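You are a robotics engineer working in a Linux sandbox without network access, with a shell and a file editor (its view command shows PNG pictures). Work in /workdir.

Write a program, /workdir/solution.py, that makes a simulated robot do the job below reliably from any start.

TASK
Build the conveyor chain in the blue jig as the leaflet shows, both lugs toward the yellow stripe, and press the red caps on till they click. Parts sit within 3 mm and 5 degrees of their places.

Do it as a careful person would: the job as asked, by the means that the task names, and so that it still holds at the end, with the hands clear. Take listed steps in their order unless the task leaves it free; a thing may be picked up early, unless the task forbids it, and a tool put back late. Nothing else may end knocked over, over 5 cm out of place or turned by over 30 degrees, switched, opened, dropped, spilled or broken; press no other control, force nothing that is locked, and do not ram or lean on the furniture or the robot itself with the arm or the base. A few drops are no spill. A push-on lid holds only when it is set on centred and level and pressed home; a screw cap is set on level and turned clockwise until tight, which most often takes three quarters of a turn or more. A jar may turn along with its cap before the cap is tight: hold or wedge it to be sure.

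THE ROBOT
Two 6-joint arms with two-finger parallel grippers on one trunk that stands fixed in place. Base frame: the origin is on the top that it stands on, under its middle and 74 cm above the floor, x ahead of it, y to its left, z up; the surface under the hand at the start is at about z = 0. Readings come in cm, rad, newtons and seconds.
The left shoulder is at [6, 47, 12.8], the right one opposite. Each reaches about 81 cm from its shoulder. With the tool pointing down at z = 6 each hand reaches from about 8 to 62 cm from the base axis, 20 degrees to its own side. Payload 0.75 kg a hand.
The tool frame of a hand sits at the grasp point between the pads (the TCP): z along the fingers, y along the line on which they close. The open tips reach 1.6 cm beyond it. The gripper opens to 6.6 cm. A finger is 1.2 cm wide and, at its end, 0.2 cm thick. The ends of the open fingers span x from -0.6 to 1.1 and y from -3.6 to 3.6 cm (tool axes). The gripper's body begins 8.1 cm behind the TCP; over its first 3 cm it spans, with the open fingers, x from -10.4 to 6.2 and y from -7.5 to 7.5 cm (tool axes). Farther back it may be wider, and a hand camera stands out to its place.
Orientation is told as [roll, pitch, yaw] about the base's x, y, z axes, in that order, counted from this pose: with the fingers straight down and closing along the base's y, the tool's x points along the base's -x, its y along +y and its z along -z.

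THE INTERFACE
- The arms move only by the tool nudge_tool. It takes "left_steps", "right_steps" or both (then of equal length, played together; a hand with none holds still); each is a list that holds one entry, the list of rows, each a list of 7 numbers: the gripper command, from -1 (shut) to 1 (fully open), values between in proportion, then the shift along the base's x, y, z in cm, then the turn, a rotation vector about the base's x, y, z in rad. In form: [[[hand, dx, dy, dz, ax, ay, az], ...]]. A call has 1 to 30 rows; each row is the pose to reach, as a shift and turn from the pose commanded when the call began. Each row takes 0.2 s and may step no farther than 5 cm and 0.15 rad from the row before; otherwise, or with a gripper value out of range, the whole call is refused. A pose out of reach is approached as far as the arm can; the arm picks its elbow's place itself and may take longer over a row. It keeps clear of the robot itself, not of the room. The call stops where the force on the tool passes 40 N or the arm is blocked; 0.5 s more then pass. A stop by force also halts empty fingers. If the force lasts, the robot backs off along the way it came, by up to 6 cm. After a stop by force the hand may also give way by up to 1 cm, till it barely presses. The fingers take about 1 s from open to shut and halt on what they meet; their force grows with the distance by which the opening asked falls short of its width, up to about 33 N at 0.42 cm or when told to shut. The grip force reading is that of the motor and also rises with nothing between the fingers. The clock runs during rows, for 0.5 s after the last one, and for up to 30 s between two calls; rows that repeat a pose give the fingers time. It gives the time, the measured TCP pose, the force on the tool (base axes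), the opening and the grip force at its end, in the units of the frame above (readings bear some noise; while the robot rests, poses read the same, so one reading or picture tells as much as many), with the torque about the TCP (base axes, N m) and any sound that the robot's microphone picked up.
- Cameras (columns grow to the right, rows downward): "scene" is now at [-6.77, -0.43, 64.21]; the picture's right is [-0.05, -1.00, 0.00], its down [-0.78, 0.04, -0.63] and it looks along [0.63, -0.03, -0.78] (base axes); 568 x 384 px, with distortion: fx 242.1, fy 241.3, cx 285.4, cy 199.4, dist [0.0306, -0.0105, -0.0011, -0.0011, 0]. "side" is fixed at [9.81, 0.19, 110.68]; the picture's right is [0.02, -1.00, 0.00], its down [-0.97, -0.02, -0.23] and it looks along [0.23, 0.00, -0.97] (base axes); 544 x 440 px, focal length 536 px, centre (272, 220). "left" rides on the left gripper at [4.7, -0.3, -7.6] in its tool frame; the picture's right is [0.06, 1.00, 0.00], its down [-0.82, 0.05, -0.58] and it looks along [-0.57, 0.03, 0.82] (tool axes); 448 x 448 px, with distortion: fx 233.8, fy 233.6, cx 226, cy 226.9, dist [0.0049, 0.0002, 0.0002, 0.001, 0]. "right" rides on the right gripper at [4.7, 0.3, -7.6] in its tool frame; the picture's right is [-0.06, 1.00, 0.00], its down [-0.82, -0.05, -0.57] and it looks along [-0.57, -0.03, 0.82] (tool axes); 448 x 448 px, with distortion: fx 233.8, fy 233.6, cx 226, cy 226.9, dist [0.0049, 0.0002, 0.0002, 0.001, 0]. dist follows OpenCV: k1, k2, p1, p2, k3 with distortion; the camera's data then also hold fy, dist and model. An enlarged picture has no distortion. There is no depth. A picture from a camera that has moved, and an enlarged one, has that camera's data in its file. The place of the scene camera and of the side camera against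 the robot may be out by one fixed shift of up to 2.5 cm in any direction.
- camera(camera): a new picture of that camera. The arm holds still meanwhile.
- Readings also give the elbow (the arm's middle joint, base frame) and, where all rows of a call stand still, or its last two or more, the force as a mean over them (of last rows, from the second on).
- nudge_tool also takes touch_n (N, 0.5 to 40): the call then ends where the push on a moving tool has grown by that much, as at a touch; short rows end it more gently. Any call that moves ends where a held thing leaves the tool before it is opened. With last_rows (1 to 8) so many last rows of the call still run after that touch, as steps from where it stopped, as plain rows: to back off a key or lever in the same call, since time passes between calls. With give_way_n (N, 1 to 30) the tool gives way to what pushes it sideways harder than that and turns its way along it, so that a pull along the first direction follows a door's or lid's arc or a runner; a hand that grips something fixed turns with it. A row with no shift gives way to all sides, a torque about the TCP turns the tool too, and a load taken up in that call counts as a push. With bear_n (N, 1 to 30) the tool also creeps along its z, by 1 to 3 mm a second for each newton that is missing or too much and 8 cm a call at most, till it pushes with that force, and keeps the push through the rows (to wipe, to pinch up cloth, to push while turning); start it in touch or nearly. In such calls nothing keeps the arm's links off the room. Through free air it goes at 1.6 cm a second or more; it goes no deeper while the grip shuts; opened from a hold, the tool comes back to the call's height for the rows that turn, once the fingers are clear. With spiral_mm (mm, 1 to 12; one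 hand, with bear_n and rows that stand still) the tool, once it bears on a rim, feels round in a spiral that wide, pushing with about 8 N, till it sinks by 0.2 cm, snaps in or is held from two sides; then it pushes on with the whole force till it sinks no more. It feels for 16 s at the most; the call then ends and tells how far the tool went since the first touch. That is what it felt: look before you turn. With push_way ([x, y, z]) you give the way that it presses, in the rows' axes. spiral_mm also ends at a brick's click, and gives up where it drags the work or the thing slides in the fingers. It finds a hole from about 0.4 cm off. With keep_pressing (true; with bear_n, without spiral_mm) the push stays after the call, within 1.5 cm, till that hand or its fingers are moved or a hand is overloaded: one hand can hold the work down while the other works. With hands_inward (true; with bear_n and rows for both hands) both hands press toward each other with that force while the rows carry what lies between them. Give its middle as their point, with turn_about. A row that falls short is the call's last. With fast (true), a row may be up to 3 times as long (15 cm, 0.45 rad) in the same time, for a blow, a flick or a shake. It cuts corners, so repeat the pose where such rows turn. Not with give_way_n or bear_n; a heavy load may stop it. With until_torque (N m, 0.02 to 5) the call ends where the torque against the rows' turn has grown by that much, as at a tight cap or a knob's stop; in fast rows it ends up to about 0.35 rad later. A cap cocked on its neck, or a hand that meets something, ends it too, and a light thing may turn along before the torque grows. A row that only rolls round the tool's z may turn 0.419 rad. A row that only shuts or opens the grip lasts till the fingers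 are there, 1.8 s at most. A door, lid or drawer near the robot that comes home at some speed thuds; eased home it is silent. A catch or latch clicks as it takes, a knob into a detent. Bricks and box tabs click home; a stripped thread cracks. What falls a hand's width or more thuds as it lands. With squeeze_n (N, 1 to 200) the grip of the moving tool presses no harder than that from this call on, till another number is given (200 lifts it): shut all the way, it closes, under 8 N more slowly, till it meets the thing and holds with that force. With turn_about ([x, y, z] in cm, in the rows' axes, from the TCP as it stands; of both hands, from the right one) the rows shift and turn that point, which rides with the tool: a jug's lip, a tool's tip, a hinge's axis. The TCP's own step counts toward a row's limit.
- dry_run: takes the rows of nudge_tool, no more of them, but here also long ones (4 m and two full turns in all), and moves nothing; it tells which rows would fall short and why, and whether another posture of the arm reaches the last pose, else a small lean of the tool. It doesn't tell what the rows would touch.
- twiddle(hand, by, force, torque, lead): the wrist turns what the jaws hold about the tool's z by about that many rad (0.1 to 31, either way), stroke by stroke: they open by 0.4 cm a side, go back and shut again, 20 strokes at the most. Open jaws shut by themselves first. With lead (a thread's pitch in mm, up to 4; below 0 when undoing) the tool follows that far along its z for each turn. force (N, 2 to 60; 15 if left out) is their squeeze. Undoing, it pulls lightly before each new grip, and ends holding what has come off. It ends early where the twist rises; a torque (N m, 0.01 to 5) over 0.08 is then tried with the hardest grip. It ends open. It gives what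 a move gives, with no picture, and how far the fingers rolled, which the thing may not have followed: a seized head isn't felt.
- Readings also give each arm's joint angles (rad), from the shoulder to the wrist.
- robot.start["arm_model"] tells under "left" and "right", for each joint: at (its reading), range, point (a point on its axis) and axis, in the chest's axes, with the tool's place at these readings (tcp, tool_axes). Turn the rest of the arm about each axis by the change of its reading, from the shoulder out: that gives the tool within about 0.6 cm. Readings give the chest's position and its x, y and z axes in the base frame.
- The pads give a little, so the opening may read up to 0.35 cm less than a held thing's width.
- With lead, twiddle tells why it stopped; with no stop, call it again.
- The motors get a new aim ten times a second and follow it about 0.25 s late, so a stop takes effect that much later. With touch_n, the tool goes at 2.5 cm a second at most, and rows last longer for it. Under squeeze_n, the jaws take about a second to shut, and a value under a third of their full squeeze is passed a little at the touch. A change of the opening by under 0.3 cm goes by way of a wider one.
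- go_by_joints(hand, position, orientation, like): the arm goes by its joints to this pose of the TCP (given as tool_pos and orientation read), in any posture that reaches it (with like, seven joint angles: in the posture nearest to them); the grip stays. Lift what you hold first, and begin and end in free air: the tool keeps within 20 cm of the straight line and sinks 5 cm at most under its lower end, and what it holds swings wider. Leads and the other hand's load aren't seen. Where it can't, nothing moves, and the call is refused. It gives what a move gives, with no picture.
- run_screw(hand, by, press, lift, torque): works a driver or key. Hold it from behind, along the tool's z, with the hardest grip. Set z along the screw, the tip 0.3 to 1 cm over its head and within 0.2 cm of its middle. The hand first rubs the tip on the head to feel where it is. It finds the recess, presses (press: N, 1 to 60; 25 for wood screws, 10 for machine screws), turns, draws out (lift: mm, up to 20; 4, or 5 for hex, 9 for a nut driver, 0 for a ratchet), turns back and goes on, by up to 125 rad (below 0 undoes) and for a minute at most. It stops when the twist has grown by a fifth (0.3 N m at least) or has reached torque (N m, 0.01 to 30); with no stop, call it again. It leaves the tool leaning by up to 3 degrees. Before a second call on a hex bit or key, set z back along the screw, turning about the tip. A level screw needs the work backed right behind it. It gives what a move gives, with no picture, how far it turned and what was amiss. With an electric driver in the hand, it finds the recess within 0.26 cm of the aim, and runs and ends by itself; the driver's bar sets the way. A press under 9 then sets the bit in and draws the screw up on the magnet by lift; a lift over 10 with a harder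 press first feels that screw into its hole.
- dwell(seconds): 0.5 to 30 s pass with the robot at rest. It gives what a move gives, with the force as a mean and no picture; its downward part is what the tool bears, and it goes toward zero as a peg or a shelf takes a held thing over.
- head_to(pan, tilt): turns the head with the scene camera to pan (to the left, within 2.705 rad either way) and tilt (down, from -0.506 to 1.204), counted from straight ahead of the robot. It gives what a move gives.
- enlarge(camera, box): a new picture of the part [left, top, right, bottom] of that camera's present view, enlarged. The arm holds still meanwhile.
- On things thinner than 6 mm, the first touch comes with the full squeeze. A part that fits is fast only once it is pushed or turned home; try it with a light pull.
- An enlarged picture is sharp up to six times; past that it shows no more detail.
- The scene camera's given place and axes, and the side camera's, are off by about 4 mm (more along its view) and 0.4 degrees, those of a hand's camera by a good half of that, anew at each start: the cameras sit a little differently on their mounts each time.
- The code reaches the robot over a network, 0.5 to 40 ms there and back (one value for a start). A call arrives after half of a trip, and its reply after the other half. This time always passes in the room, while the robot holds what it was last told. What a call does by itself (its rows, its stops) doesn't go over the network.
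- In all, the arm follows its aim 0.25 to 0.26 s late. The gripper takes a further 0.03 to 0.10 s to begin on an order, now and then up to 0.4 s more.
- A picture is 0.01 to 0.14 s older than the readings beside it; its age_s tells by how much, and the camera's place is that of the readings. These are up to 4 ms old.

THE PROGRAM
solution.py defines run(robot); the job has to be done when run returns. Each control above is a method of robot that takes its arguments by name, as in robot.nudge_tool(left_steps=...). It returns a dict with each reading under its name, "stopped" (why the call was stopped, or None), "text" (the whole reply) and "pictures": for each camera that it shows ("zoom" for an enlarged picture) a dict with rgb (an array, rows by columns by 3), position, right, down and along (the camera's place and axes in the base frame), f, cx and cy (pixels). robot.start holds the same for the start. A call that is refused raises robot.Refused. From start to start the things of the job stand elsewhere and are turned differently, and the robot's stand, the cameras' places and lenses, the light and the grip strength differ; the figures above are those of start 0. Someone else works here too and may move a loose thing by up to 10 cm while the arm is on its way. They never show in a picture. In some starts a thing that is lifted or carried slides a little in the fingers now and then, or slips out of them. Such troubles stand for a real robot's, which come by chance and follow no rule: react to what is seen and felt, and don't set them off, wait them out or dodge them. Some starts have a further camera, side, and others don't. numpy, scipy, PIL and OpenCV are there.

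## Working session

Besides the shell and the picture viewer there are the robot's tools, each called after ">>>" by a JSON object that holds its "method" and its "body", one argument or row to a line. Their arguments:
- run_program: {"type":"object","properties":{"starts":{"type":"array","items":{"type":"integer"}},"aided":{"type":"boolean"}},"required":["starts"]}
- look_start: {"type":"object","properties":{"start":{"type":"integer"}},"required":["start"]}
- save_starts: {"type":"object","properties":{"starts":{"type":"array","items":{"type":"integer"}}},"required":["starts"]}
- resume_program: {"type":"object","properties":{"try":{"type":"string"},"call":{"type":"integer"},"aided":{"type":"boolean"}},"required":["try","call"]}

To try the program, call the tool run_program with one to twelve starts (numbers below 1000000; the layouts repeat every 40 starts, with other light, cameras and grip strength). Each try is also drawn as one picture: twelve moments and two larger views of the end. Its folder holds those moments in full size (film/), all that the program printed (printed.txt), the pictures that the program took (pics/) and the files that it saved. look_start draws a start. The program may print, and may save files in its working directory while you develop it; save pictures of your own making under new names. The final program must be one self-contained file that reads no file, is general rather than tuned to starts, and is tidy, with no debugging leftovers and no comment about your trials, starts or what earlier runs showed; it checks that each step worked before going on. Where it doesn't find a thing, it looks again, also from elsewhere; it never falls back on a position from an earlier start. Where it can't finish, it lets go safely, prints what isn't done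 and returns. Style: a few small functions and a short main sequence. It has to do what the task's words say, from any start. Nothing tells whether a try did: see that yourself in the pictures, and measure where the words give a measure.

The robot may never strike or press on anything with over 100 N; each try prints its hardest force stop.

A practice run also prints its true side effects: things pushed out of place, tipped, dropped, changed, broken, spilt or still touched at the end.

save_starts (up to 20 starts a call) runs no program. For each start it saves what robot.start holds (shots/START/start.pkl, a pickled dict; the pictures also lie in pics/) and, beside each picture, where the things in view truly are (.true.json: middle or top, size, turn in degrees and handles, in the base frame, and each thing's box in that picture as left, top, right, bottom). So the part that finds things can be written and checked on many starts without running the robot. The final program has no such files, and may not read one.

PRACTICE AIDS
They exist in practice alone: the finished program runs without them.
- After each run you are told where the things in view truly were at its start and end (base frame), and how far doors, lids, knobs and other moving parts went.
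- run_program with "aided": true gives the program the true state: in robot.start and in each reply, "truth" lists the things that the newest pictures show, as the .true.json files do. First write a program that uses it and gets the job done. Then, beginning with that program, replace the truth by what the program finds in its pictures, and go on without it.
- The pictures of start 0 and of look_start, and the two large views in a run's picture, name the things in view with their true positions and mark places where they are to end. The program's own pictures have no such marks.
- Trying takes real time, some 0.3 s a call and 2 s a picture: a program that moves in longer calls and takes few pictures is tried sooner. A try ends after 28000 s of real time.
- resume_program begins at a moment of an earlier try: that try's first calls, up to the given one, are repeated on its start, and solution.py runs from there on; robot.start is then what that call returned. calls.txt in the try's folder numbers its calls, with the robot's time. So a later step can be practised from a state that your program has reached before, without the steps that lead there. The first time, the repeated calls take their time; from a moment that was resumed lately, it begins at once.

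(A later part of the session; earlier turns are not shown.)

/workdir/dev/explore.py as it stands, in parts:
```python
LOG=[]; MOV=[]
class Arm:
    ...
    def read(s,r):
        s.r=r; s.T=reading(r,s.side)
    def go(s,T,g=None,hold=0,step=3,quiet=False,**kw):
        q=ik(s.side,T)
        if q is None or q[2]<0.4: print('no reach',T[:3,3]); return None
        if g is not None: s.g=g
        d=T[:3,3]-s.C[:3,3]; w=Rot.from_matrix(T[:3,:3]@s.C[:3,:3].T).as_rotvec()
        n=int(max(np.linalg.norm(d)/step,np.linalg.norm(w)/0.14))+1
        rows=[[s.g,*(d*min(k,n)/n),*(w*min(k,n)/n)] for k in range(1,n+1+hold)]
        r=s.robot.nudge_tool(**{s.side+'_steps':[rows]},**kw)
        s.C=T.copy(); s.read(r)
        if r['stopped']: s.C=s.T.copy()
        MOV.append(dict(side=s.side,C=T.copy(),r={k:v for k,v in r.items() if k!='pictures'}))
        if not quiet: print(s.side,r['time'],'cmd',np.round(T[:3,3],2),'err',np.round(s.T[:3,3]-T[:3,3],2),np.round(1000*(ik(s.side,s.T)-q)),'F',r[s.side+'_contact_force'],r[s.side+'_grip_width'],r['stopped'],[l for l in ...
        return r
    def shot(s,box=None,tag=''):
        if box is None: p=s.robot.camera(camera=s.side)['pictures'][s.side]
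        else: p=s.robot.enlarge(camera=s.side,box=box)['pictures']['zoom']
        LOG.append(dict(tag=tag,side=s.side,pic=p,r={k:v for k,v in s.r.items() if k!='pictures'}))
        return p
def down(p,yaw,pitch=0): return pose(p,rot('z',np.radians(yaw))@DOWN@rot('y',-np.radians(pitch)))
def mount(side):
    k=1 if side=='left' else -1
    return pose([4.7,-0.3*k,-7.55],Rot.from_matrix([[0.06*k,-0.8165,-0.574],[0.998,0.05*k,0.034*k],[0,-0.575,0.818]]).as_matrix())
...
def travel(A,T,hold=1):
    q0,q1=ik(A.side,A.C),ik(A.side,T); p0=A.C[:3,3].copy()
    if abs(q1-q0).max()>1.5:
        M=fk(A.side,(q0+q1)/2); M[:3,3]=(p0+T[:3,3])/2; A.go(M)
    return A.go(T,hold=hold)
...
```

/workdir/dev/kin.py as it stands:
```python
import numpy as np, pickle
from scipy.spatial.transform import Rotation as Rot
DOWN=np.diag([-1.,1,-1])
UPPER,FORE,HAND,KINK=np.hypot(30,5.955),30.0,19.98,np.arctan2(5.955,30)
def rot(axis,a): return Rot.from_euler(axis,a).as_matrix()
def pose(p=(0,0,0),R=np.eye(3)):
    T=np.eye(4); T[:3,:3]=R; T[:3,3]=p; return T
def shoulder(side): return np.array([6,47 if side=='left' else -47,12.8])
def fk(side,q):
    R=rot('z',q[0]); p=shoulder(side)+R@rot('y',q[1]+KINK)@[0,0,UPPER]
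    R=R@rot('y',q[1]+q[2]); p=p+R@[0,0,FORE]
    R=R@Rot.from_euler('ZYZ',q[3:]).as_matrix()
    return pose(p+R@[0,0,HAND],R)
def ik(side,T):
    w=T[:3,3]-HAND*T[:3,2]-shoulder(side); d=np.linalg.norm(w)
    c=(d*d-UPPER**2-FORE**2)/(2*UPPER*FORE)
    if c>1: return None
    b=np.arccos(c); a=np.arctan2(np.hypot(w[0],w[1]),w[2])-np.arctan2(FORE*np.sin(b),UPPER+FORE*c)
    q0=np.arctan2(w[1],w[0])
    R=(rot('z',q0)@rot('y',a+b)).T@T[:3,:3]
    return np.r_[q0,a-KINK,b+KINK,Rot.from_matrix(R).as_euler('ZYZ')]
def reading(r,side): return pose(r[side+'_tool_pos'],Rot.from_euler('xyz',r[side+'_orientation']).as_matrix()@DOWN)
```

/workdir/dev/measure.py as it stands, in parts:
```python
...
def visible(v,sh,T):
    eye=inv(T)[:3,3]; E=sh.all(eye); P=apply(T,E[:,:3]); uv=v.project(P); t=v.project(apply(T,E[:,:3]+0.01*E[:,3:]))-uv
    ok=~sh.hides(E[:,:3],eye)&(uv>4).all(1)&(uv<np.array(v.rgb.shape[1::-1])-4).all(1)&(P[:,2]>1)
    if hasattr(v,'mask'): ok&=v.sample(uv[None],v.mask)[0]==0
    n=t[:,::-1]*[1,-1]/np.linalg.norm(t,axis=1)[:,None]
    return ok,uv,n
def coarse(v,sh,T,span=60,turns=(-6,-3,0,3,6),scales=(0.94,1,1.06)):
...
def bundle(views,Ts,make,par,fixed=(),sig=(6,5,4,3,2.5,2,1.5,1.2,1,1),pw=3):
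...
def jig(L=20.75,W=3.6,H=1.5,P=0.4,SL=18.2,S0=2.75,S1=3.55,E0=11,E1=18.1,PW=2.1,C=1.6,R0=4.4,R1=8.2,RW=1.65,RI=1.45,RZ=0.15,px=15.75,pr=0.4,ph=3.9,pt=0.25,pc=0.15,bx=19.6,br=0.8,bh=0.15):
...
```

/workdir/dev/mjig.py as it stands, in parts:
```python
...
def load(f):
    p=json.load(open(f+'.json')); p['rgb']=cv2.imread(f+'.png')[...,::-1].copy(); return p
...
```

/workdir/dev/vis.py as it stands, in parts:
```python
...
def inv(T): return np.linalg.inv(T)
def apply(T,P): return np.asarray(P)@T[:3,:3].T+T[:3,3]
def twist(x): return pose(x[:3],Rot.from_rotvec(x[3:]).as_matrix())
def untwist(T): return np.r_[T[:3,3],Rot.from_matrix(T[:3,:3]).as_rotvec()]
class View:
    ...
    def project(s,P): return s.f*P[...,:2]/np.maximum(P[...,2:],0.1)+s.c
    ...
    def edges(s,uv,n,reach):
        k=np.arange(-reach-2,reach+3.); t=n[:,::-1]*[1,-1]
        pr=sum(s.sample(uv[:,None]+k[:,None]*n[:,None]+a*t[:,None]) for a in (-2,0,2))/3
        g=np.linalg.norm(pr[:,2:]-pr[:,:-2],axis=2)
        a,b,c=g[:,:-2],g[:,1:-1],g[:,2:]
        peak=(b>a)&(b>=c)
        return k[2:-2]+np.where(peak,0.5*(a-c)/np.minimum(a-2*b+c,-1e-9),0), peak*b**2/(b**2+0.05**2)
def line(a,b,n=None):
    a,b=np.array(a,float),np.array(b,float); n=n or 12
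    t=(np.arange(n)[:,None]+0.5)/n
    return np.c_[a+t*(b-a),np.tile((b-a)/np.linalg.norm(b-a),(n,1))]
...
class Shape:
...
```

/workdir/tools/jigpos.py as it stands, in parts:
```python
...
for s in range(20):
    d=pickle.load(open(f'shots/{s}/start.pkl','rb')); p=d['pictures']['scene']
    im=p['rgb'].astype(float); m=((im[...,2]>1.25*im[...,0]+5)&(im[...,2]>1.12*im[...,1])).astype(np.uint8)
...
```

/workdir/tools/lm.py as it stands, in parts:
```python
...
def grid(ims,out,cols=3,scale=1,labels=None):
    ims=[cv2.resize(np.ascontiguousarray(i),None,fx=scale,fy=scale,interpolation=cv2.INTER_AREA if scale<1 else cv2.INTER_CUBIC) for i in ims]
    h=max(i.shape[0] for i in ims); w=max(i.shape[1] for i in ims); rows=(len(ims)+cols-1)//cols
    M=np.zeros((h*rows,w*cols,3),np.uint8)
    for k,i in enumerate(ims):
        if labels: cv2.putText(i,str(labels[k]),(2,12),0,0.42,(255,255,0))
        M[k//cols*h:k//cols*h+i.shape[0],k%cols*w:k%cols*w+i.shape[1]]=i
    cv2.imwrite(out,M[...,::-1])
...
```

>>> {"method": "run_program", "body": {
  "starts": [0,5,6]
}}

```text
start 0: the program ran to its end; ended at 254 s after 180 calls; force stops 0; side effects: none; picture: runs/006_start0/film.png
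truly, at the start (base frame, cm): pin link middle [27.1, 6.5, 2.3], turned 130.0 degrees; lug plate middle [30.3, -27.1, 1.4], turned -86.0 degrees; pin link middle [18.5, 29.2, 2.3], turned 144.0 degrees; lug plate middle [55.2, -36.1, 1.4], turned -59.0 degrees; bush link middle [58.0, 30.7, 1.4], turned 152.0 degrees; inner plate middle [33.7, 38.7, 1.6], turned -106.0 degrees; bush link middle [45.9, 9.6, 1.4], turned -53.0 degrees; inner plate middle [39.5, 36.9, 1.6], turned -109.0 degrees; bush link middle [45.3, 0.7, 1.4], turned 16.0 degrees; inner plate middle [45.2, 35.1, 1.6], turned -106.0 degrees; chain roller middle [43.4, -17.3, 0.9], turned 3.0 degrees; chain roller middle [23.8, -30.9, 0.9], turned -7.0 degrees; chain roller middle [46.7, -27.5, 0.9], turned 107.0 degrees; chain roller middle [45.0, -7.8, 0.9], turned 4.0 degrees; chain roller middle [61.4, -24.6, 0.9], turned 150.0 degrees; chain roller middle [49.0, -16.4, 0.9], turned 80.0 degrees
truly, at the end (base frame, cm): pin link middle [27.1, 6.5, 2.3], turned 130.0 degrees; lug plate middle [30.3, -27.1, 1.4], turned -86.0 degrees; pin link middle [18.5, 29.2, 2.3], turned 144.0 degrees; lug plate middle [55.2, -36.1, 1.4], turned -59.0 degrees; bush link middle [58.0, 30.7, 1.4], turned 152.0 degrees; inner plate middle [33.7, 38.7, 1.6], turned -106.0 degrees; bush link middle [45.9, 9.6, 1.4], turned -53.0 degrees; inner plate middle [39.5, 36.9, 1.6], turned -109.0 degrees; bush link middle [45.3, 0.7, 1.4], turned 16.0 degrees; inner plate middle [45.2, 35.1, 1.6], turned -106.0 degrees; chain roller middle [43.4, -17.3, 0.9], turned 3.0 degrees; chain roller middle [23.8, -30.9, 0.9], turned -7.0 degrees; chain roller middle [46.7, -27.5, 0.9], turned 107.0 degrees; chain roller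 middle [45.0, -7.8, 0.9], turned 4.0 degrees; chain roller middle [61.4, -24.6, 0.9], turned 150.0 degrees; chain roller middle [49.0, -16.4, 0.9], turned 80.0 degrees

start 5: the program ran to its end; ended at 255 s after 180 calls; force stops 0; side effects: none; picture: runs/006_start5/film.png
truly, at the start (base frame, cm): pin link middle [13.0, 23.8, 2.3], turned -133.0 degrees; lug plate middle [43.4, -39.8, 1.4], turned 56.0 degrees; pin link middle [26.9, 31.3, 2.3], turned 99.0 degrees; lug plate middle [27.1, 9.4, 1.4], turned -107.0 degrees; bush link middle [18.6, 11.4, 1.4], turned 63.0 degrees; inner plate middle [45.9, 36.8, 1.6], turned -103.0 degrees; bush link middle [44.8, 18.4, 1.4], turned -23.0 degrees; inner plate middle [51.7, 35.4, 1.6], turned -106.0 degrees; bush link middle [44.3, 3.4, 1.4], turned -108.0 degrees; inner plate middle [57.5, 34.0, 1.6], turned -103.0 degrees; chain roller middle [46.8, -12.6, 0.9], turned 13.0 degrees; chain roller middle [39.1, -18.2, 0.9], turned -97.0 degrees; chain roller middle [47.8, -30.7, 0.9], turned -72.0 degrees; chain roller middle [30.4, -19.8, 0.9], turned -178.0 degrees; chain roller middle [17.5, -14.4, 0.9], turned 2.0 degrees; chain roller middle [66.1, -23.4, 0.9], turned 176.0 degrees
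truly, at the end (base frame, cm): pin link middle [13.0, 23.8, 2.3], turned -133.0 degrees; lug plate middle [43.4, -39.8, 1.4], turned 56.0 degrees; pin link middle [26.9, 31.3, 2.3], turned 99.0 degrees; lug plate middle [27.1, 9.4, 1.4], turned -107.0 degrees; bush link middle [18.6, 11.4, 1.4], turned 63.0 degrees; inner plate middle [45.9, 36.8, 1.6], turned -103.0 degrees; bush link middle [44.8, 18.4, 1.4], turned -23.0 degrees; inner plate middle [51.7, 35.4, 1.6], turned -106.0 degrees; bush link middle [44.3, 3.4, 1.4], turned -108.0 degrees; inner plate middle [57.5, 34.0, 1.6], turned -103.0 degrees; chain roller middle [46.8, -12.6, 0.9], turned 13.0 degrees; chain roller middle [39.1, -18.2, 0.9], turned -97.0 degrees; chain roller middle [47.8, -30.7, 0.9], turned -72.0 degrees; chain roller middle [30.4, -19.8, 0.9], turned -178.0 degrees; chain roller middle [17.5, -14.4, 0.9], turned 2.0 degrees; chain roller middle [66.1, -23.4, 0.9], turned 176.0 degrees

start 6: the program ran to its end; ended at 254 s after 180 calls; force stops 0; side effects: none; picture: runs/006_start6/film.png
truly, at the start (base frame, cm): pin link middle [28.1, 17.7, 2.3], turned 166.0 degrees; lug plate middle [10.5, -22.8, 1.4], turned -161.0 degrees; pin link middle [23.2, 28.1, 2.3], turned -95.0 degrees; lug plate middle [61.0, -34.0, 1.4], turned -114.0 degrees; bush link middle [12.6, 14.5, 1.4], turned 36.0 degrees; inner plate middle [43.2, 36.3, 1.6], turned -96.0 degrees; bush link middle [44.1, 12.6, 1.4], turned -98.0 degrees; inner plate middle [49.2, 35.6, 1.6], turned -99.0 degrees; bush link middle [45.2, -2.5, 1.4], turned 106.0 degrees; inner plate middle [55.1, 34.9, 1.6], turned -96.0 degrees; chain roller middle [25.7, -12.8, 0.9], turned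 90.0 degrees; chain roller middle [41.9, -24.5, 0.9], turned -20.0 degrees; chain roller middle [33.0, -29.9, 0.9], turned 108.0 degrees; chain roller middle [48.1, -39.8, 0.9], turned 143.0 degrees; chain roller middle [24.6, -41.1, 0.9], turned 63.0 degrees; chain roller middle [30.4, -18.7, 0.9], turned 167.0 degrees
truly, at the end (base frame, cm): pin link middle [28.1, 17.7, 2.3], turned 166.0 degrees; lug plate middle [10.5, -22.8, 1.4], turned -161.0 degrees; pin link middle [23.2, 28.1, 2.3], turned -95.0 degrees; lug plate middle [61.0, -34.0, 1.4], turned -114.0 degrees; bush link middle [12.6, 14.5, 1.4], turned 36.0 degrees; inner plate middle [43.2, 36.3, 1.6], turned -96.0 degrees; bush link middle [44.1, 12.6, 1.4], turned -98.0 degrees; inner plate middle [49.2, 35.6, 1.6], turned -99.0 degrees; bush link middle [45.2, -2.5, 1.4], turned 106.0 degrees; inner plate middle [55.1, 34.9, 1.6], turned -96.0 degrees; chain roller middle [25.7, -12.8, 0.9], turned 90.0 degrees; chain roller middle [41.9, -24.5, 0.9], turned -20.0 degrees; chain roller middle [33.0, -29.9, 0.9], turned 108.0 degrees; chain roller middle [48.1, -39.8, 0.9], turned 143.0 degrees; chain roller middle [24.6, -41.1, 0.9], turned 63.0 degrees; chain roller middle [30.4, -18.7, 0.9], turned 167.0 degrees
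```

```bash
cd /workdir; ls -la --time-style=full-iso runs/006*/log.pkl runs/006*/solution.py; grep -hv "None \[\]" runs/006_start*/out.txt | cut -c1-300 | head
```

```text
-rw-r--r-- 1 agent agent 31602992 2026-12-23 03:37:44.991175118 +0000 runs/006_start0/log.pkl
-rw-r--r-- 1 agent agent     4295 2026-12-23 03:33:56.196039621 +0000 runs/006_start0/solution.py
-rw-r--r-- 1 agent agent 31602751 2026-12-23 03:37:45.815175083 +0000 runs/006_start5/log.pkl
-rw-r--r-- 1 agent agent     4295 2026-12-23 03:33:53.935826832 +0000 runs/006_start5/solution.py
-rw-r--r-- 1 agent agent 31602584 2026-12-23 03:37:45.487175097 +0000 runs/006_start6/log.pkl
-rw-r--r-- 1 agent agent     4295 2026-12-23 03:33:57.977841087 +0000 runs/006_start6/solution.py
```

```bash
cd /workdir; df -h . | tail -1; cat > dev/calib.py <<'EOF'
__name__='x'; exec(open('/workdir/dev/measure.py').read())
import os
from scipy.optimize import least_squares
JP={'L': 20.45, 'W': 3.633, 'H': 1.269, 'P': 0.396, 'SL': 18.038, 'S0': 2.747, 'S1': 3.62, 'E0': 10.934, 'E1': 17.944, 'PW': 2.15, 'C': 1.66, 'R0': 4.561, 'R1': 8.036, 'RW': 1.481, 'RI': 1.431, 'RZ': 0.0, 'px': 15.75, 'pr': 0.4, 'ph': 3.5, 'pt': 0.28, 'pc': 0.2, 'bx': 19.285, 'br': 0.75, 'bh': 0.134}
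def fmask(v):
    m=np.zeros(v.rgb.shape[:2],np.uint8)
    for poly in ([(0,185),(158,160),(160,200),(65,448),(0,448)],[(295,160),(448,185),(448,448),(370,448),(290,205)]):
        cv2.fillPoly(m,[np.int32((np.array(poly)-[226,227])/233.8*v.f+v.c)],1)
    v.mask=m; return v
W=pose([36.8,4.2,0],rot('z',-np.pi/2))
if not os.path.exists('dev/calib.pkl'):
  D={}
  for s in (0,5,6):
    L,M=pickle.load(open(f'runs/006_start{s}/log.pkl','rb'))
    for l in L:
        v=fmask(View(l['pic'])); best=None; side=l['side']; q=ik(side,reading(l['r'],side))
        for d in ((0,0),(0,.05),(0,-.05),(.05,0),(-.05,0)):
            C=fk(side,q+[0,0,0,*d,0])@inv(fk(side,q))@v.pose
            T=coarse(v,jig(**JP),inv(C)@W,30,turns=(-3,0,3),scales=(1,))
            if best is None or T[0]>best[0]: best=T
        _,Ts,st=bundle([v],[best[1]],jig,JP,JP,sig=(6,5,4,3,2,1.5,1))
        D.setdefault((s,side),[]).append((q,v.pose,Ts[0],st[0],l['r']))
  pickle.dump(D,open('dev/calib.pkl','wb'))
D=pickle.load(open('dev/calib.pkl','rb'))
def axes(side,q):
    R=rot('z',q[0]); S=shoulder(side); e=S+R@rot('y',q[1]+KINK)@[0,0,UPPER]; R2=R@rot('y',q[1]+q[2]); w=e+R2[:,2]*FORE; R3=R2@rot('z',q[3]); T=fk(side,q)
    return np.array([[0,0,1],R[:,1],R[:,1],R2[:,2],R3[:,1],T[:3,2]]),np.array([S,S,e,w,w,w]),T
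def grav(side,q):
    A,P,T=axes(side,q); ms=[(0.8,(P[1]+2*P[2])/3,1),(0.9,(P[2]+P[3])/2,2),(0.9,P[3]+8*T[:3,2]-1*T[:3,0],5)]
    return np.array([sum(m*np.cross(c-P[j],[0,0,-.098])@A[j] for m,c,k in ms if j<=k) for j in range(6)])
if len(sys.argv)>1:
 for (s,side),d in D.items():
    d=[x for x in d if x[3][0]>0.62]
    X0=np.mean([untwist(inv(fk(side,x[0]))@x[1]) for x in d],0); print(s,side,len(d),X0,np.std([untwist(inv(fk(side,x[0]))@x[1]) for x in d],0))
    X0=twist(X0); Q=[ik(side,x[1]@inv(X0)) for x in d]; G=[grav(side,q) for q in Q]
    for mode in (0,1):
        def res(p,raw=False):
            r=[]
            for x,q,g in zip(d,Q,G):
                T=fk(side,q+p[:6]+mode*(p[15:21]*g+p[21:27]*np.tanh(g/0.05))); Tm=W@twist([*p[12:14],0,0,0,p[14]])@inv(x[2])@inv(X0@twist(p[6:12]))
                r.append(np.r_[Tm[:3,3]-T[:3,3],20*untwist(Tm@inv(T))[3:]])
            return np.array(r) if raw else np.r_[np.ravel(r)/0.1,p[:6]/0.05,p[6:9]/0.2,p[9:12]/0.005,p[15:]/0.05]
        o=least_squares(res,np.zeros(27),loss='soft_l1',max_nfev=15); r=res(o.x,True)*[1,1,1,2.86,2.86,2.86]
        print('  off',np.degrees(o.x[:6]).round(1),'cam',o.x[6:9].round(2),'jig',o.x[12:15].round(2),'res',(1.48*np.median(abs(r),0)).round(2),r.std(0).round(2))
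        if mode: print('      flex',np.degrees(o.x[15:21]).round(1),np.degrees(o.x[21:]).round(1))
EOF
time python3 dev/calib.py 1
```

```text
/dev/vda        252G  1.7G   80G   3% /
0 left 26 [ 4.686 -0.306 -7.551 -0.491 -0.462  1.46 ] [0.046 0.052 0.022 0.001 0.001 0.001]
  off [ 0.3  0.1  0.1  2.3  2.  -2.7] cam [ 0.07 -0.05  0.21] jig [-0.46 -0.28  0.02] res [0.21 0.07 0.18 0.2  1.21 0.15] [0.19 0.09 0.26 0.29 1.07 0.27]
  off [ 0.2  0.8 -0.   2.5  2.1 -1. ] cam [0. 0. 0.] jig [-0.   -0.    0.01] res [0.26 0.17 0.18 0.33 1.15 0.14] [0.23 0.16 0.26 0.34 1.07 0.27]
      flex [ 0.  -0.  -0.3 -0.1  0.  -0. ] [-0.   0.8 -0.  -0.1  0.1 -0. ]
0 right 26 [ 4.732  0.328 -7.511 -0.469 -0.499  1.574] [0.041 0.053 0.02  0.001 0.001 0.001]
  off [-0.2 -0.   0.1 -0.8 -0.8  2.6] cam [-0.02 -0.03 -0.28] jig [ 0.59  0.27 -0.01] res [0.13 0.15 0.22 0.34 0.68 0.14] [0.18 0.14 0.28 0.29 0.77 0.19]
  off [-1.  -0.1 -0.9 -0.7 -0.7  2.7] cam [-0.   -0.05 -0.22] jig [ 1.11  0.95 -0.03] res [0.16 0.15 0.19 0.29 0.64 0.13] [0.18 0.15 0.28 0.27 0.75 0.18]
      flex [ 0.  -0.   0.6  0.5 -1.2 -0. ] [ 0.  -0.1 -0.9  0.1  0.1 -0.7]
5 left 26 [ 4.694 -0.259 -7.551 -0.49  -0.462  1.459] [0.044 0.052 0.023 0.001 0.001 0.   ]
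  off [ 1.5 -0.1  0.1  1.5  0.5 -0.5] cam [-0.02  0.05 -0.25] jig [-1.05  1.01  0.04] res [0.23 0.08 0.14 0.24 1.38 0.17] [0.2  0.08 0.33 0.37 1.08 0.25]
  off [ 3.4 -0.4 -0.5  1.4  0.6 -0.6] cam [-0.03 -0.02 -0.14] jig [-2.23  2.22  0.07] res [0.21 0.06 0.14 0.27 1.41 0.14] [0.19 0.07 0.34 0.31 1.04 0.24]
      flex [-0.   0.   0.4  1.4 -0.5 -0. ] [-0.  -0.4 -0.5 -0.   0.2 -0.8]
5 right 26 [ 4.696  0.237 -7.519 -0.469 -0.498  1.574] [0.047 0.048 0.021 0.001 0.001 0.001]
  off [ 0.1 -0.2  0.7 -0.1  1.6 -1.6] cam [-0.03 -0.03 -0.17] jig [ 0.49 -1.14  0.  ] res [0.2  0.12 0.15 0.32 1.09 0.2 ] [0.18 0.25 0.25 0.34 1.08 0.17]
  off [-0.6 -0.3 -1.4 -0.1  1.7 -1.5] cam [ 0.    0.   -0.01] jig [ 0.81 -0.48 -0.01] res [0.2  0.14 0.12 0.17 1.1  0.19] [0.17 0.27 0.23 0.3  1.02 0.16]
      flex [-0.   0.   0.9  1.9 -0.4 -0. ] [ 0.  -0.3 -1.4 -0.2 -0.1 -0.1]
6 left 26 [ 4.687 -0.283 -7.548 -0.49  -0.462  1.46 ] [0.045 0.047 0.017 0.001 0.002 0.001]
  off [ 0.1 -0.2  0.1  0.1  2.1 -1.7] cam [ 0.06 -0.04  0.16] jig [ 0.18 -0.89  0.  ] res [0.26 0.1  0.22 0.22 1.05 0.16] [0.2  0.1  0.21 0.28 1.02 0.25]
  off [-0.  -0.  -1.4  0.1  2.1 -1.7] cam [ 0.06 -0.06  0.21] jig [ 0.21 -1.03  0.  ] res [0.21 0.08 0.16 0.22 0.98 0.18] [0.19 0.09 0.22 0.28 1.   0.23]
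      flex [ 0.  -0.1  0.8  0.9  0.4 -0.1] [ 0.  -0.  -1.4 -0.  -0.1 -1.9]
6 right 26 [ 4.743  0.271 -7.529 -0.468 -0.497  1.575] [0.037 0.037 0.019 0.001 0.001 0.001]
  off [-0.2  0.   0.1  2.7 -2.7 -0.1] cam [ 0.    0.01 -0.33] jig [-0.32 -0.2   0.01] res [0.2  0.09 0.17 0.31 0.59 0.15] [0.22 0.13 0.26 0.61 0.68 0.24]
  off [-0.1  0.2 -0.6  2.6 -2.8 -0.1] cam [ 0.    0.05 -0.38] jig [-0.36 -0.26  0.01] res [0.2  0.09 0.2  0.33 0.63 0.17] [0.21 0.13 0.26 0.61 0.69 0.24]
      flex [-0.  -0.   0.4  0.1 -0.2  0. ] [ 0.   0.2 -0.6 -0.1 -0.1  0. ]
real	1m14.047s
user	1m13.311s
sys	0m0.370s
```

```bash
cd /workdir; cat > dev/calib2.py <<'EOF'
exec(open('/workdir/dev/calib.py').read())
for key in ((0,'left'),(6,'right')):
    s,side=key; d=D[key]; L=[l for l in pickle.load(open(f'runs/006_start{s}/log.pkl','rb'))[0] if l['side']==side]
    X0=twist(np.mean([untwist(inv(fk(side,x[0]))@x[1]) for x in d],0)); Wj=W@twist([-0.3,-0.2,0,0,0,0.012]); prev=None
    for x,l in zip(d,L):
        v=fmask(View(l['pic'])); T=x[2]
        for k in range(3): _,(T,),st=bundle([v],[T],jig,JP,JP,sig=(1.5,1,1,0.7))
        q=ik(side,x[1]@inv(X0)); qm=ik(side,Wj@inv(T)@inv(X0@twist([0,0,0.2 if s==0 else -0.3,0,0,0]))); f=lambda v:' '.join('%5.1f'%x for x in v)
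        if qm is not None: print(f(np.degrees(qm-q)),'| q',f(q[3:]),'| dir',''.join('+' if a>0 else '-' for a in q-(prev if prev is not None else q)),'| g',f(10*grav(side,q)[3:]),'| refit',f(np.degrees(untwist(inv(x[2])@T)[3:4])),st[0].round(2))
        prev=q
EOF
python3 dev/calib2.py
```

```text
 -0.0  -0.2   0.6   2.6   1.2  -2.6 | q  -0.1   1.1  -2.6 | dir ------ | g  -0.1   0.0  -0.0 | refit   0.2 [0.71 0.5 ]
  0.1   1.3  -0.6   2.0   1.7  -2.2 | q  -0.4   1.0   1.3 | dir +-+--+ | g   2.9   0.6  -0.0 | refit   0.7 [0.71 0.44]
  1.7   1.0  -2.4   0.2   4.6  -0.7 | q   0.1   1.2  -0.8 | dir -+-++- | g  -1.2   1.3  -0.0 | refit   0.3 [0.73 0.42]
  0.1  -0.3   1.0   2.6   0.8  -2.1 | q  -0.3   1.2   1.0 | dir ++--++ | g   2.7   1.6  -0.0 | refit   0.3 [0.72 0.5 ]
  2.8   0.8  -2.0   0.7   4.8   0.7 | q  -0.0   1.2  -0.2 | dir --+++- | g   0.1  -0.0  -0.0 | refit   0.3 [0.69 0.49]
  0.2   0.4  -0.6   2.3   2.4  -2.2 | q   0.2   1.5   2.0 | dir -+-+++ | g  -0.4  -0.2  -0.0 | refit   0.4 [0.75 0.42]
  1.1   0.5  -0.9   0.6   3.0  -1.1 | q   0.1   1.2  -0.5 | dir --+--- | g  -1.1   2.3  -0.0 | refit   0.2 [0.74 0.49]
  0.1   0.4   0.2   2.5   1.8  -2.7 | q   0.3   1.5  -1.9 | dir +-+++- | g  -3.1  -1.3   0.0 | refit   0.1 [0.66 0.48]
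 -1.2  -1.1   1.3   3.9   0.9  -4.6 | q  -0.0   1.2   0.2 | dir +-+--+ | g   0.3   0.7  -0.0 | refit  -0.3 [0.65 0.51]
  0.1   0.1   0.1   2.8   1.8  -2.4 | q  -0.3   1.1   0.9 | dir -+---+ | g   2.5   1.9  -0.0 | refit   0.1 [0.74 0.45]
 -0.5  -0.9   2.2   3.6  -0.1  -3.1 | q  -0.0   1.5  -0.1 | dir -+-++- | g   0.1   0.4  -0.0 | refit   0.2 [0.69 0.52]
 -0.1   0.1  -0.0   3.1   2.0  -3.1 | q   0.2   0.8   2.7 | dir --++-+ | g  -0.7   1.5  -0.0 | refit   0.7 [0.75 0.43]
 -0.2   0.4  -0.6   3.1   2.2  -3.1 | q  -0.4   0.9  -2.0 | dir +-+-+- | g   1.3   0.7   0.0 | refit   0.1 [0.72 0.47]
  0.2   0.9  -0.5   2.5   2.2  -2.7 | q   0.4   1.5  -1.9 | dir -+-+++ | g  -3.4  -1.1   0.0 | refit   0.0 [0.68 0.44]
  0.3   0.7  -1.1   2.3   2.7  -2.1 | q   0.3   1.4   1.7 | dir ++---+ | g  -0.9  -0.1  -0.0 | refit   0.8 [0.75 0.42]
  0.9   1.5  -1.9   0.7   3.5  -0.6 | q   0.2   0.9   2.6 | dir +-+--+ | g  -0.8   1.5  -0.0 | refit   0.4 [0.75 0.45]
  0.4   0.9  -1.4   1.9   3.3  -2.5 | q  -0.4   1.4  -1.7 | dir -+--+- | g   1.8   0.2   0.0 | refit   0.7 [0.64 0.53]
  0.7   3.4  -5.4   1.2   5.5  -0.6 | q   0.3   1.5   1.8 | dir ++-+++ | g  -0.9  -0.2  -0.0 | refit   0.5 [0.71 0.5 ]
  0.9   1.2  -1.4   1.7   3.4  -1.9 | q  -0.0   1.2  -1.0 | dir --+--- | g  -0.6   0.3   0.0 | refit   0.1 [0.76 0.41]
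  0.2  -0.2   1.2   2.9   0.4  -2.3 | q   0.0   1.3   0.6 | dir ++-+++ | g   0.4   0.3  -0.0 | refit  -0.1 [0.64 0.64]
  1.1   1.8  -2.4   0.7   3.5  -0.3 | q   0.4   1.2   1.8 | dir ++-+-+ | g  -1.6   0.1  -0.0 | refit   0.5 [0.73 0.5 ]
  1.6   0.9  -1.5   1.3   3.5  -0.6 | q   0.0   1.4   0.4 | dir --+-+- | g   0.0  -0.4  -0.0 | refit   1.1 [0.67 0.53]
  1.3   1.6  -2.3   1.2   4.7  -1.5 | q  -0.3   1.1   1.1 | dir +++--+ | g   2.4   1.2  -0.0 | refit   1.2 [0.74 0.46]
  0.1   0.0   3.5   4.0  -4.7  -2.7 | q   0.1   1.4   0.4 | dir +-+++- | g  -0.2  -1.0  -0.0 | refit  -2.4 [0.67 0.63]
  0.6   0.7  -1.0   1.6   2.9  -1.8 | q   0.1   1.3  -0.7 | dir -+-+-- | g  -1.3   1.5   0.0 | refit   0.2 [0.72 0.48]
  1.9   1.1  -1.8   0.5   4.0   0.2 | q  -0.0   1.0   0.0 | dir +-+--+ | g   0.1   1.4  -0.0 | refit   1.2 [0.7  0.56]
 -0.3  -0.0   0.4   2.9  -2.9  -0.4 | q   0.0   1.0  -0.1 | dir ------ | g  -0.3   3.2   0.0 | refit   0.0 [0.68 0.57]
  0.6  -1.1   2.1   1.5  -4.5   0.9 | q  -0.0   1.5  -0.4 | dir -+--+- | g  -0.1  -0.2   0.0 | refit  -0.2 [0.65 0.59]
  0.2  -1.2   1.5   2.5  -4.0  -0.1 | q   0.3   1.1  -1.1 | dir --++-- | g  -2.2   0.9   0.0 | refit  -0.9 [0.61 0.56]
 -0.6   0.9  -1.4   3.2  -1.0   0.1 | q   0.4   1.3  -1.2 | dir ++-++- | g  -3.3   1.0   0.0 | refit   0.4 [0.72 0.5 ]
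 -1.4  -2.8   5.0   5.1  -7.5  -3.1 | q   0.2   1.2  -1.6 | dir --+--- | g  -2.2  -0.4   0.0 | refit  -2.6 [0.57 0.74]
 -0.1  -0.2  -0.2   2.3  -1.9   0.1 | q  -0.1   1.3  -1.4 | dir ++--++ | g   0.0  -0.3   0.0 | refit  -0.1 [0.69 0.6 ]
  0.9  -2.2   3.7   0.6  -5.6   1.3 | q  -0.1   1.5  -1.9 | dir ++-++- | g  -0.3  -0.4   0.0 | refit  -0.6 [0.7  0.54]
 -0.7   0.4  -1.0   2.8  -0.8  -0.4 | q  -0.0   1.2  -1.0 | dir --++-+ | g  -0.7   0.1   0.0 | refit   0.5 [0.64 0.52]
  0.3   0.1  -0.1   2.2  -2.5   0.6 | q   0.1   1.5   1.7 | dir ++-+++ | g  -0.1  -0.1  -0.0 | refit   0.1 [0.68 0.53]
 -0.3   0.6  -1.1   3.0  -1.4   0.1 | q   0.2   1.4  -0.6 | dir ++-+-- | g  -1.5   1.9   0.0 | refit   0.5 [0.69 0.53]
 -0.5   0.9  -1.5   3.4  -1.1   0.0 | q   0.2   1.4   1.6 | dir +-++++ | g  -0.7  -0.1  -0.0 | refit   0.6 [0.61 0.52]
  1.2  -1.5   2.7   0.7  -4.7   1.5 | q  -0.1   1.6  -1.3 | dir -+--+- | g  -0.0  -0.3   0.0 | refit  -0.7 [0.66 0.62]
 -0.8   0.3  -0.5   3.1  -1.9  -1.0 | q   0.0   1.5   0.1 | dir +-++-+ | g  -0.2  -1.5   0.0 | refit   0.1 [0.71 0.51]
 -0.8   1.0  -1.4   3.7  -1.1  -0.3 | q   0.3   1.5   1.4 | dir -+-+-+ | g  -1.1  -0.3  -0.0 | refit   1.4 [0.67 0.56]
 -0.9   0.2   0.3   3.2  -3.1  -1.3 | q  -0.1   1.2   0.7 | dir +-+--- | g   1.0   1.3  -0.0 | refit  -0.1 [0.68 0.57]
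 -0.7  -0.2   1.0   3.1  -3.6  -1.2 | q   0.0   1.5   0.5 | dir -+-++- | g   0.3   0.7  -0.0 | refit   0.1 [0.71 0.52]
 -0.7   0.8  -1.3   3.6  -1.5  -0.7 | q  -0.1   1.7  -0.6 | dir -+--+- | g  -0.0  -0.4   0.0 | refit   1.5 [0.67 0.53]
  0.5   0.4   0.7   2.0  -4.5   0.6 | q   0.0   1.1  -0.5 | dir --++-+ | g  -0.6   0.8   0.0 | refit  -0.4 [0.66 0.59]
  0.7  -1.1   2.8   1.4  -5.7   0.5 | q   0.0   1.4  -0.6 | dir ++--+- | g  -0.7   0.6   0.0 | refit  -1.1 [0.57 0.69]
 -0.3   0.7  -0.9   3.0  -1.8  -0.3 | q  -0.4   1.6   1.9 | dir ++--++ | g   3.5  -1.3  -0.0 | refit   0.1 [0.7  0.45]
 -0.9   0.7  -0.1   3.2  -3.1  -1.3 | q  -0.0   1.1   0.2 | dir --++-- | g   0.2   1.8   0.0 | refit  -0.2 [0.68 0.55]
 -0.6   0.3  -1.0   2.5  -0.9   0.1 | q   0.2   1.1  -1.2 | dir -+-++- | g  -2.1   0.6   0.0 | refit   0.9 [0.62 0.51]
 -0.5   0.6  -0.9   2.9  -1.1   0.3 | q   0.4   0.9  -1.0 | dir ++-+-+ | g  -2.7   2.1   0.0 | refit   0.6 [0.71 0.49]
 -1.2   0.6  -0.4   3.5  -2.4  -1.6 | q  -0.0   1.1   0.2 | dir +-+-++ | g   0.3   1.7   0.0 | refit  -0.1 [0.67 0.59]
 -0.5   0.6  -1.2   2.8  -0.9  -0.2 | q  -0.0   1.3  -1.5 | dir -+-++- | g  -0.8  -0.2   0.0 | refit   0.3 [0.66 0.52]
 -0.5   0.8  -1.2   3.2  -1.3  -0.0 | q   0.2   1.4   1.1 | dir ++-+++ | g  -0.7  -0.4  -0.0 | refit   0.1 [0.75 0.46]
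```

```bash
cd /workdir
cat > dev/mfinger.py <<'EOF'
__name__='x'; exec(open('/workdir/dev/measure.py').read()); exec(open('/workdir/dev/explore.py').read())
from scipy.optimize import least_squares
L=[l for l in pickle.load(open('runs/005_start0/log.pkl','rb'))[0] if l['tag']=='finger']
print([l['r']['left_grip_width'] for l in L])
ims=[]
for l in (L[0],L[3]):
    im=(255*(l['pic']['rgb']/255.)**0.6).astype(np.uint8); v=View(l['pic']); w=l['r']['left_grip_width']/2; im=cv2.resize(im,None,fx=1.5,fy=1.5)
    for s in (-1,1):
        for x,z in ((.6,1.6),(-.6,1.6),(.6,0),(-.6,0),(1,-2),(-1,-2)):
            u=(v.project(apply(inv(mount('left')),[x,s*w,z]))+.5)*1.5; cv2.circle(im,(int(u[0]),int(u[1])),2,(255,0,0),-1)
    ims.append(im)
p=pickle.load(open('runs/006_start5/log.pkl','rb'))[0][30]['pic']; ims.append(cv2.resize((255*(p['rgb']/255.)**0.6).astype(np.uint8),None,fx=1.5,fy=1.5))
grid(ims,'view/a.png',3,0.9)
EOF
python3 dev/mfinger.py
```

```text
[6.59, 4.29, 2.61, 1.29, 0.0]
```

View /workdir/view/a.png

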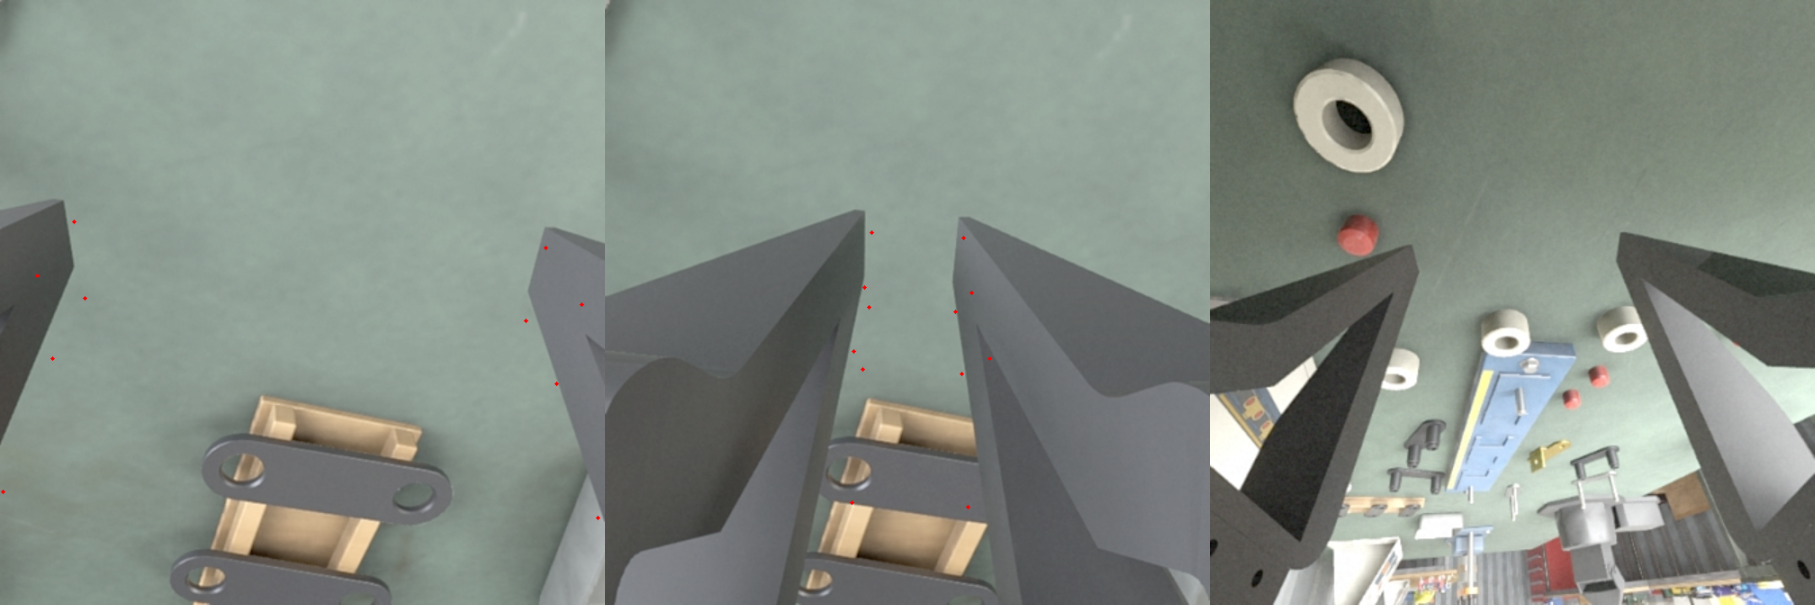

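```bash
cd /workdir; cat > dev/mfinger.py <<'EOF'
__name__='x'; exec(open('/workdir/dev/measure.py').read()); exec(open('/workdir/dev/explore.py').read())
from scipy.optimize import least_squares
L=[l for l in pickle.load(open('runs/005_start0/log.pkl','rb'))[0] if l['tag']=='finger'][:4]
def fingers(w,x0=-0.5,x1=0.6,t=0.15,xb=-1.2,xf=1.5,yo=1.3,xi=1.5):
    return Shape([e for s in (-1,1) for e in (line((x0,s*w,1.6),(x1,s*w,1.6)),line((x0,s*w,1.6),(xb,s*w,-2),20),line((x1,s*(w+t),1.6),(xf,s*(w+yo),-1),20))],[],[])
V=[View(l['pic']) for l in L]; ws=[l['r']['left_grip_width']/2 for l in L]
# hand-picked silhouette points (view/a.png coordinates / 1.35) for a first guess
pts={0:[(-1,'f',63,200),(-1,'b',73,266),(1,'f',546,227),(1,'b',528,291),(-1,'e',0,444),(1,'e',604,513),(-1,'o',0,210),(1,'o',604,243)],3:[(-1,'f',260,211),(-1,'b',259,278),(1,'f',354,217),(1,'b',348,284),(-1,'e',207,604),(1,'e',382,604),(-1,'o',0,296),(1,'o',604,324),(-1,'i',128,372),(1,'i',489,388)]}
def res(p):
    T=inv(mount('left'))@pose(p[:3]); x0,xb,xf,yo,xi=p[3:]; x1=-x0; r=[]
    for i,ps in pts.items():
        for s,k,u,v in ps:
            w=ws[i]; m=np.array([u,v])/1.35-.5; pr=lambda *P:V[i].project(apply(T,P))
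            if k in 'fb': r+=list(pr(x1 if k=='f' else x0,s*w,1.6)-m)
            else:
                a,b={'e':(pr(x0,s*w,1.6),pr(xb,s*w,-2)),'o':(pr(x1,s*(w+.15),1.6),pr(xf,s*(w+yo),-1)),'i':(pr(x1,s*w,1.6),pr(xi,s*w,-1))}[k]; d=(b-a)/np.linalg.norm(b-a); r.append((m-a)@[d[1],-d[0]])
    return np.r_[r,(xf-xi)*5]
o=least_squares(res,[0,0,0,-.5,-1,1.5,1.3,1.5]); print(o.x,o.fun.round(1))
par=dict(x0=o.x[3],x1=-o.x[3],xb=o.x[4],xf=o.x[5],yo=o.x[6])
out={'left':[],'right':[]}
for s in range(20):
    d=pickle.load(open(f'shots/{s}/start.pkl','rb'))
    for side in out:
        v=View(d['pictures'][side]); mk=lambda:fingers(3.295,**par)
        T=coarse(v,mk(),inv(mount(side)),18,(0,),(0.97,1,1.03))[1]; p=(mount(side)@T)[:3,3]
        for sg in (4,3,2,1.5,1,1):
            ok,uv,n=visible(v,mk(),inv(mount(side))@pose(p)); off,e=v.edges(uv,n,int(2.5*sg)+1); w=e*np.exp(-off**2/2/sg**2); W=w.sum(1); r=(w*off).sum(1)/(W+1e-9); W=W/(W+.2)*ok
            p=least_squares(lambda p:np.sqrt(W)*(((v.project(apply(inv(mount(side))@pose(p),mk().E[:,:3]))-uv)*n).sum(1)-r),p).x
        out[side].append([*p,W.mean(),np.sqrt((W*r*r).sum()/W.sum())])
for side in out: a=np.array(out[side]); print(side,a[[0,5,6]],a.mean(0),a.std(0),abs(a).max(0))
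EOF
python3 dev/mfinger.py
```

```text
[ 0.384 -0.156  0.014 -0.509 -0.92   1.219  0.835  1.362] [-2.3  0.2 -2.3  1.4 -4.3  0.5 -3.7  1.1  8.4 -1.6  1.8  0.1 -3.2  0.3 -3.3 -0.1 -3.2 -0.1 -3.6 -1.  -7.5 16.6  0.7  0.9 -8.6 -7.3 -0.7]
left [[ 0.327 -0.096  0.037  0.721  0.649]
 [ 0.01   0.025 -0.011  0.474  0.794]
 [ 0.262 -0.1    0.112  0.77   0.522]] [ 0.275 -0.02   0.082  0.726  0.645] [0.191 0.132 0.125 0.08  0.121] [0.796 0.356 0.274 0.796 1.029]
right [[0.073 0.094 0.342 0.726 0.573]
 [0.172 0.056 0.287 0.778 0.461]
 [0.09  0.04  0.387 0.728 0.568]] [0.276 0.026 0.147 0.726 0.665] [0.111 0.155 0.197 0.073 0.127] [0.432 0.302 0.478 0.79  1.015]
```

```bash
cd /workdir
python3 - <<'EOF'
import sys; sys.argv=['x']
exec(open('/workdir/dev/calib.py').read())
for s in (0,1):
    L,M=pickle.load(open(f'runs/004_start{s}/log.pkl','rb')); E=[];Tq=[]
    for m in M[2:]:
        r=m['r']; j=np.array(r['left_joint angles'])[[0,1,3,4,5,6]]*[-1,1,1,-1,1,-1]; A,P,T=axes('left',j)
        F=np.array(r['left_contact_force']); t=np.array(r['left_ft_torque'])
        Tq.append([(np.cross((T[:3,3]-P[k])/100,F)+t)@A[k] for k in range(6)]); E.append(j-ik('left',m['C']))
    E=np.array(E);Tq=np.array(Tq)
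    for k in range(6):
        c=np.polyfit(E[:,k],Tq[:,k],1); print(s,k,'kp',c[0].round(1),'zero at',(-c[1]/c[0]*1000).round(1),'corr',np.corrcoef(E[:,k],Tq[:,k])[0,1].round(2),Tq[:,k].min().round(2),Tq[:,k].max().round(2))
for s in range(20):
    print(pickle.load(open(f'shots/{s}/start.pkl','rb'))['pictures']['scene']['dist'][:2],end='')
EOF
cat dev/kin.py dev/explore.py > solution.py; cat >> solution.py <<'EOF'
@main
def run(robot):
    import cv2
    L=Arm(robot,'left'); R=Arm(robot,'right')
    L.go(down([22,38,25],0)); R.go(down([22,-38,25],0))
    robot.head_to(pan=0,tilt=1.1)
    p=robot.camera(camera='scene')['pictures']['scene']; LOG.append(dict(tag='scene',pic=p))
    K=np.array([[p['f'],0,p['cx']],[0,p['fy'],p['cy']],[0,0,1]])
    for y in (-0.34,0,0.34):
        for x in (-0.55,0,0.55):
            b=cv2.projectPoints(np.array([[x-.29,y-.19,1],[x+.29,y+.19,1]]),np.zeros(3),np.zeros(3),K,p['dist'])[0].ravel()
            b=np.clip(b,0,[568,384]*2)
            LOG.append(dict(tag='tile',pic=robot.enlarge(camera='scene',box=[int(v) for v in b])['pictures']['zoom']))
    im=p['rgb'].astype(float); m=((im[...,2]>1.25*im[...,0]+5)&(im[...,2]>1.12*im[...,1])); m[:,:120]=0; m[220:]=0; m[:,420:]=0
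    v,u=np.nonzero(m); D=(np.median(u)-p['cx'])/p['f']*p['right']+(np.median(v)-p['cy'])/p['f']*p['down']+p['along']; X=p['position']+D*(1.2-p['position'][2])/D[2]
    for A,sg in ((L,1),(R,-1)):
        for dx,dy,z,yaw,pitch in ((0,16,13,-90,0),(-1,15,8,90,0),(3,13,8,0,0),(0,7,8,-90,20)):
            travel(A,down([X[0]+dx,X[1]+sg*dy,z],sg*yaw,pitch),2); A.shot([64,0,384,320],'jig')
        travel(A,down([22,sg*38,25],0))
EOF
```

```text
0 0 kp 33.5 zero at 9.9 corr 0.35 -0.69 0.54
0 1 kp 22.7 zero at 11.2 corr 0.24 -1.14 1.12
0 2 kp 220.3 zero at -10.8 corr 0.71 -1.84 3.07
0 3 kp 11.8 zero at -20.0 corr 0.26 -0.31 0.25
0 4 kp 76.1 zero at 22.2 corr 0.34 -1.18 1.87
0 5 kp 3.1 zero at 18.4 corr 0.23 -0.09 0.09
1 0 kp 27.8 zero at 12.1 corr 0.23 -0.79 0.4
1 1 kp 62.1 zero at 6.0 corr 0.66 -1.22 2.01
1 2 kp 170.4 zero at -10.8 corr 0.63 -1.7 2.77
1 3 kp 17.2 zero at -22.2 corr 0.3 -0.34 0.25
1 4 kp 59.5 zero at 28.6 corr 0.33 -1.02 1.66
1 5 kp 5.0 zero at 19.8 corr 0.36 -0.11 0.14
[ 0.031 -0.011][ 0.031 -0.011][ 0.031 -0.011][ 0.031 -0.011][ 0.031 -0.011][ 0.031 -0.011][ 0.031 -0.011][ 0.031 -0.011][ 0.031 -0.011][ 0.031 -0.011][ 0.031 -0.011][ 0.031 -0.011][ 0.031 -0.011][ 0.031 -0.011][ 0.031 -0.011][ 0.031 -0.011][ 0.031 -0.011][ 0.031 -0.011][ 0.031 -0.011][ 0.031 -0.011]
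```

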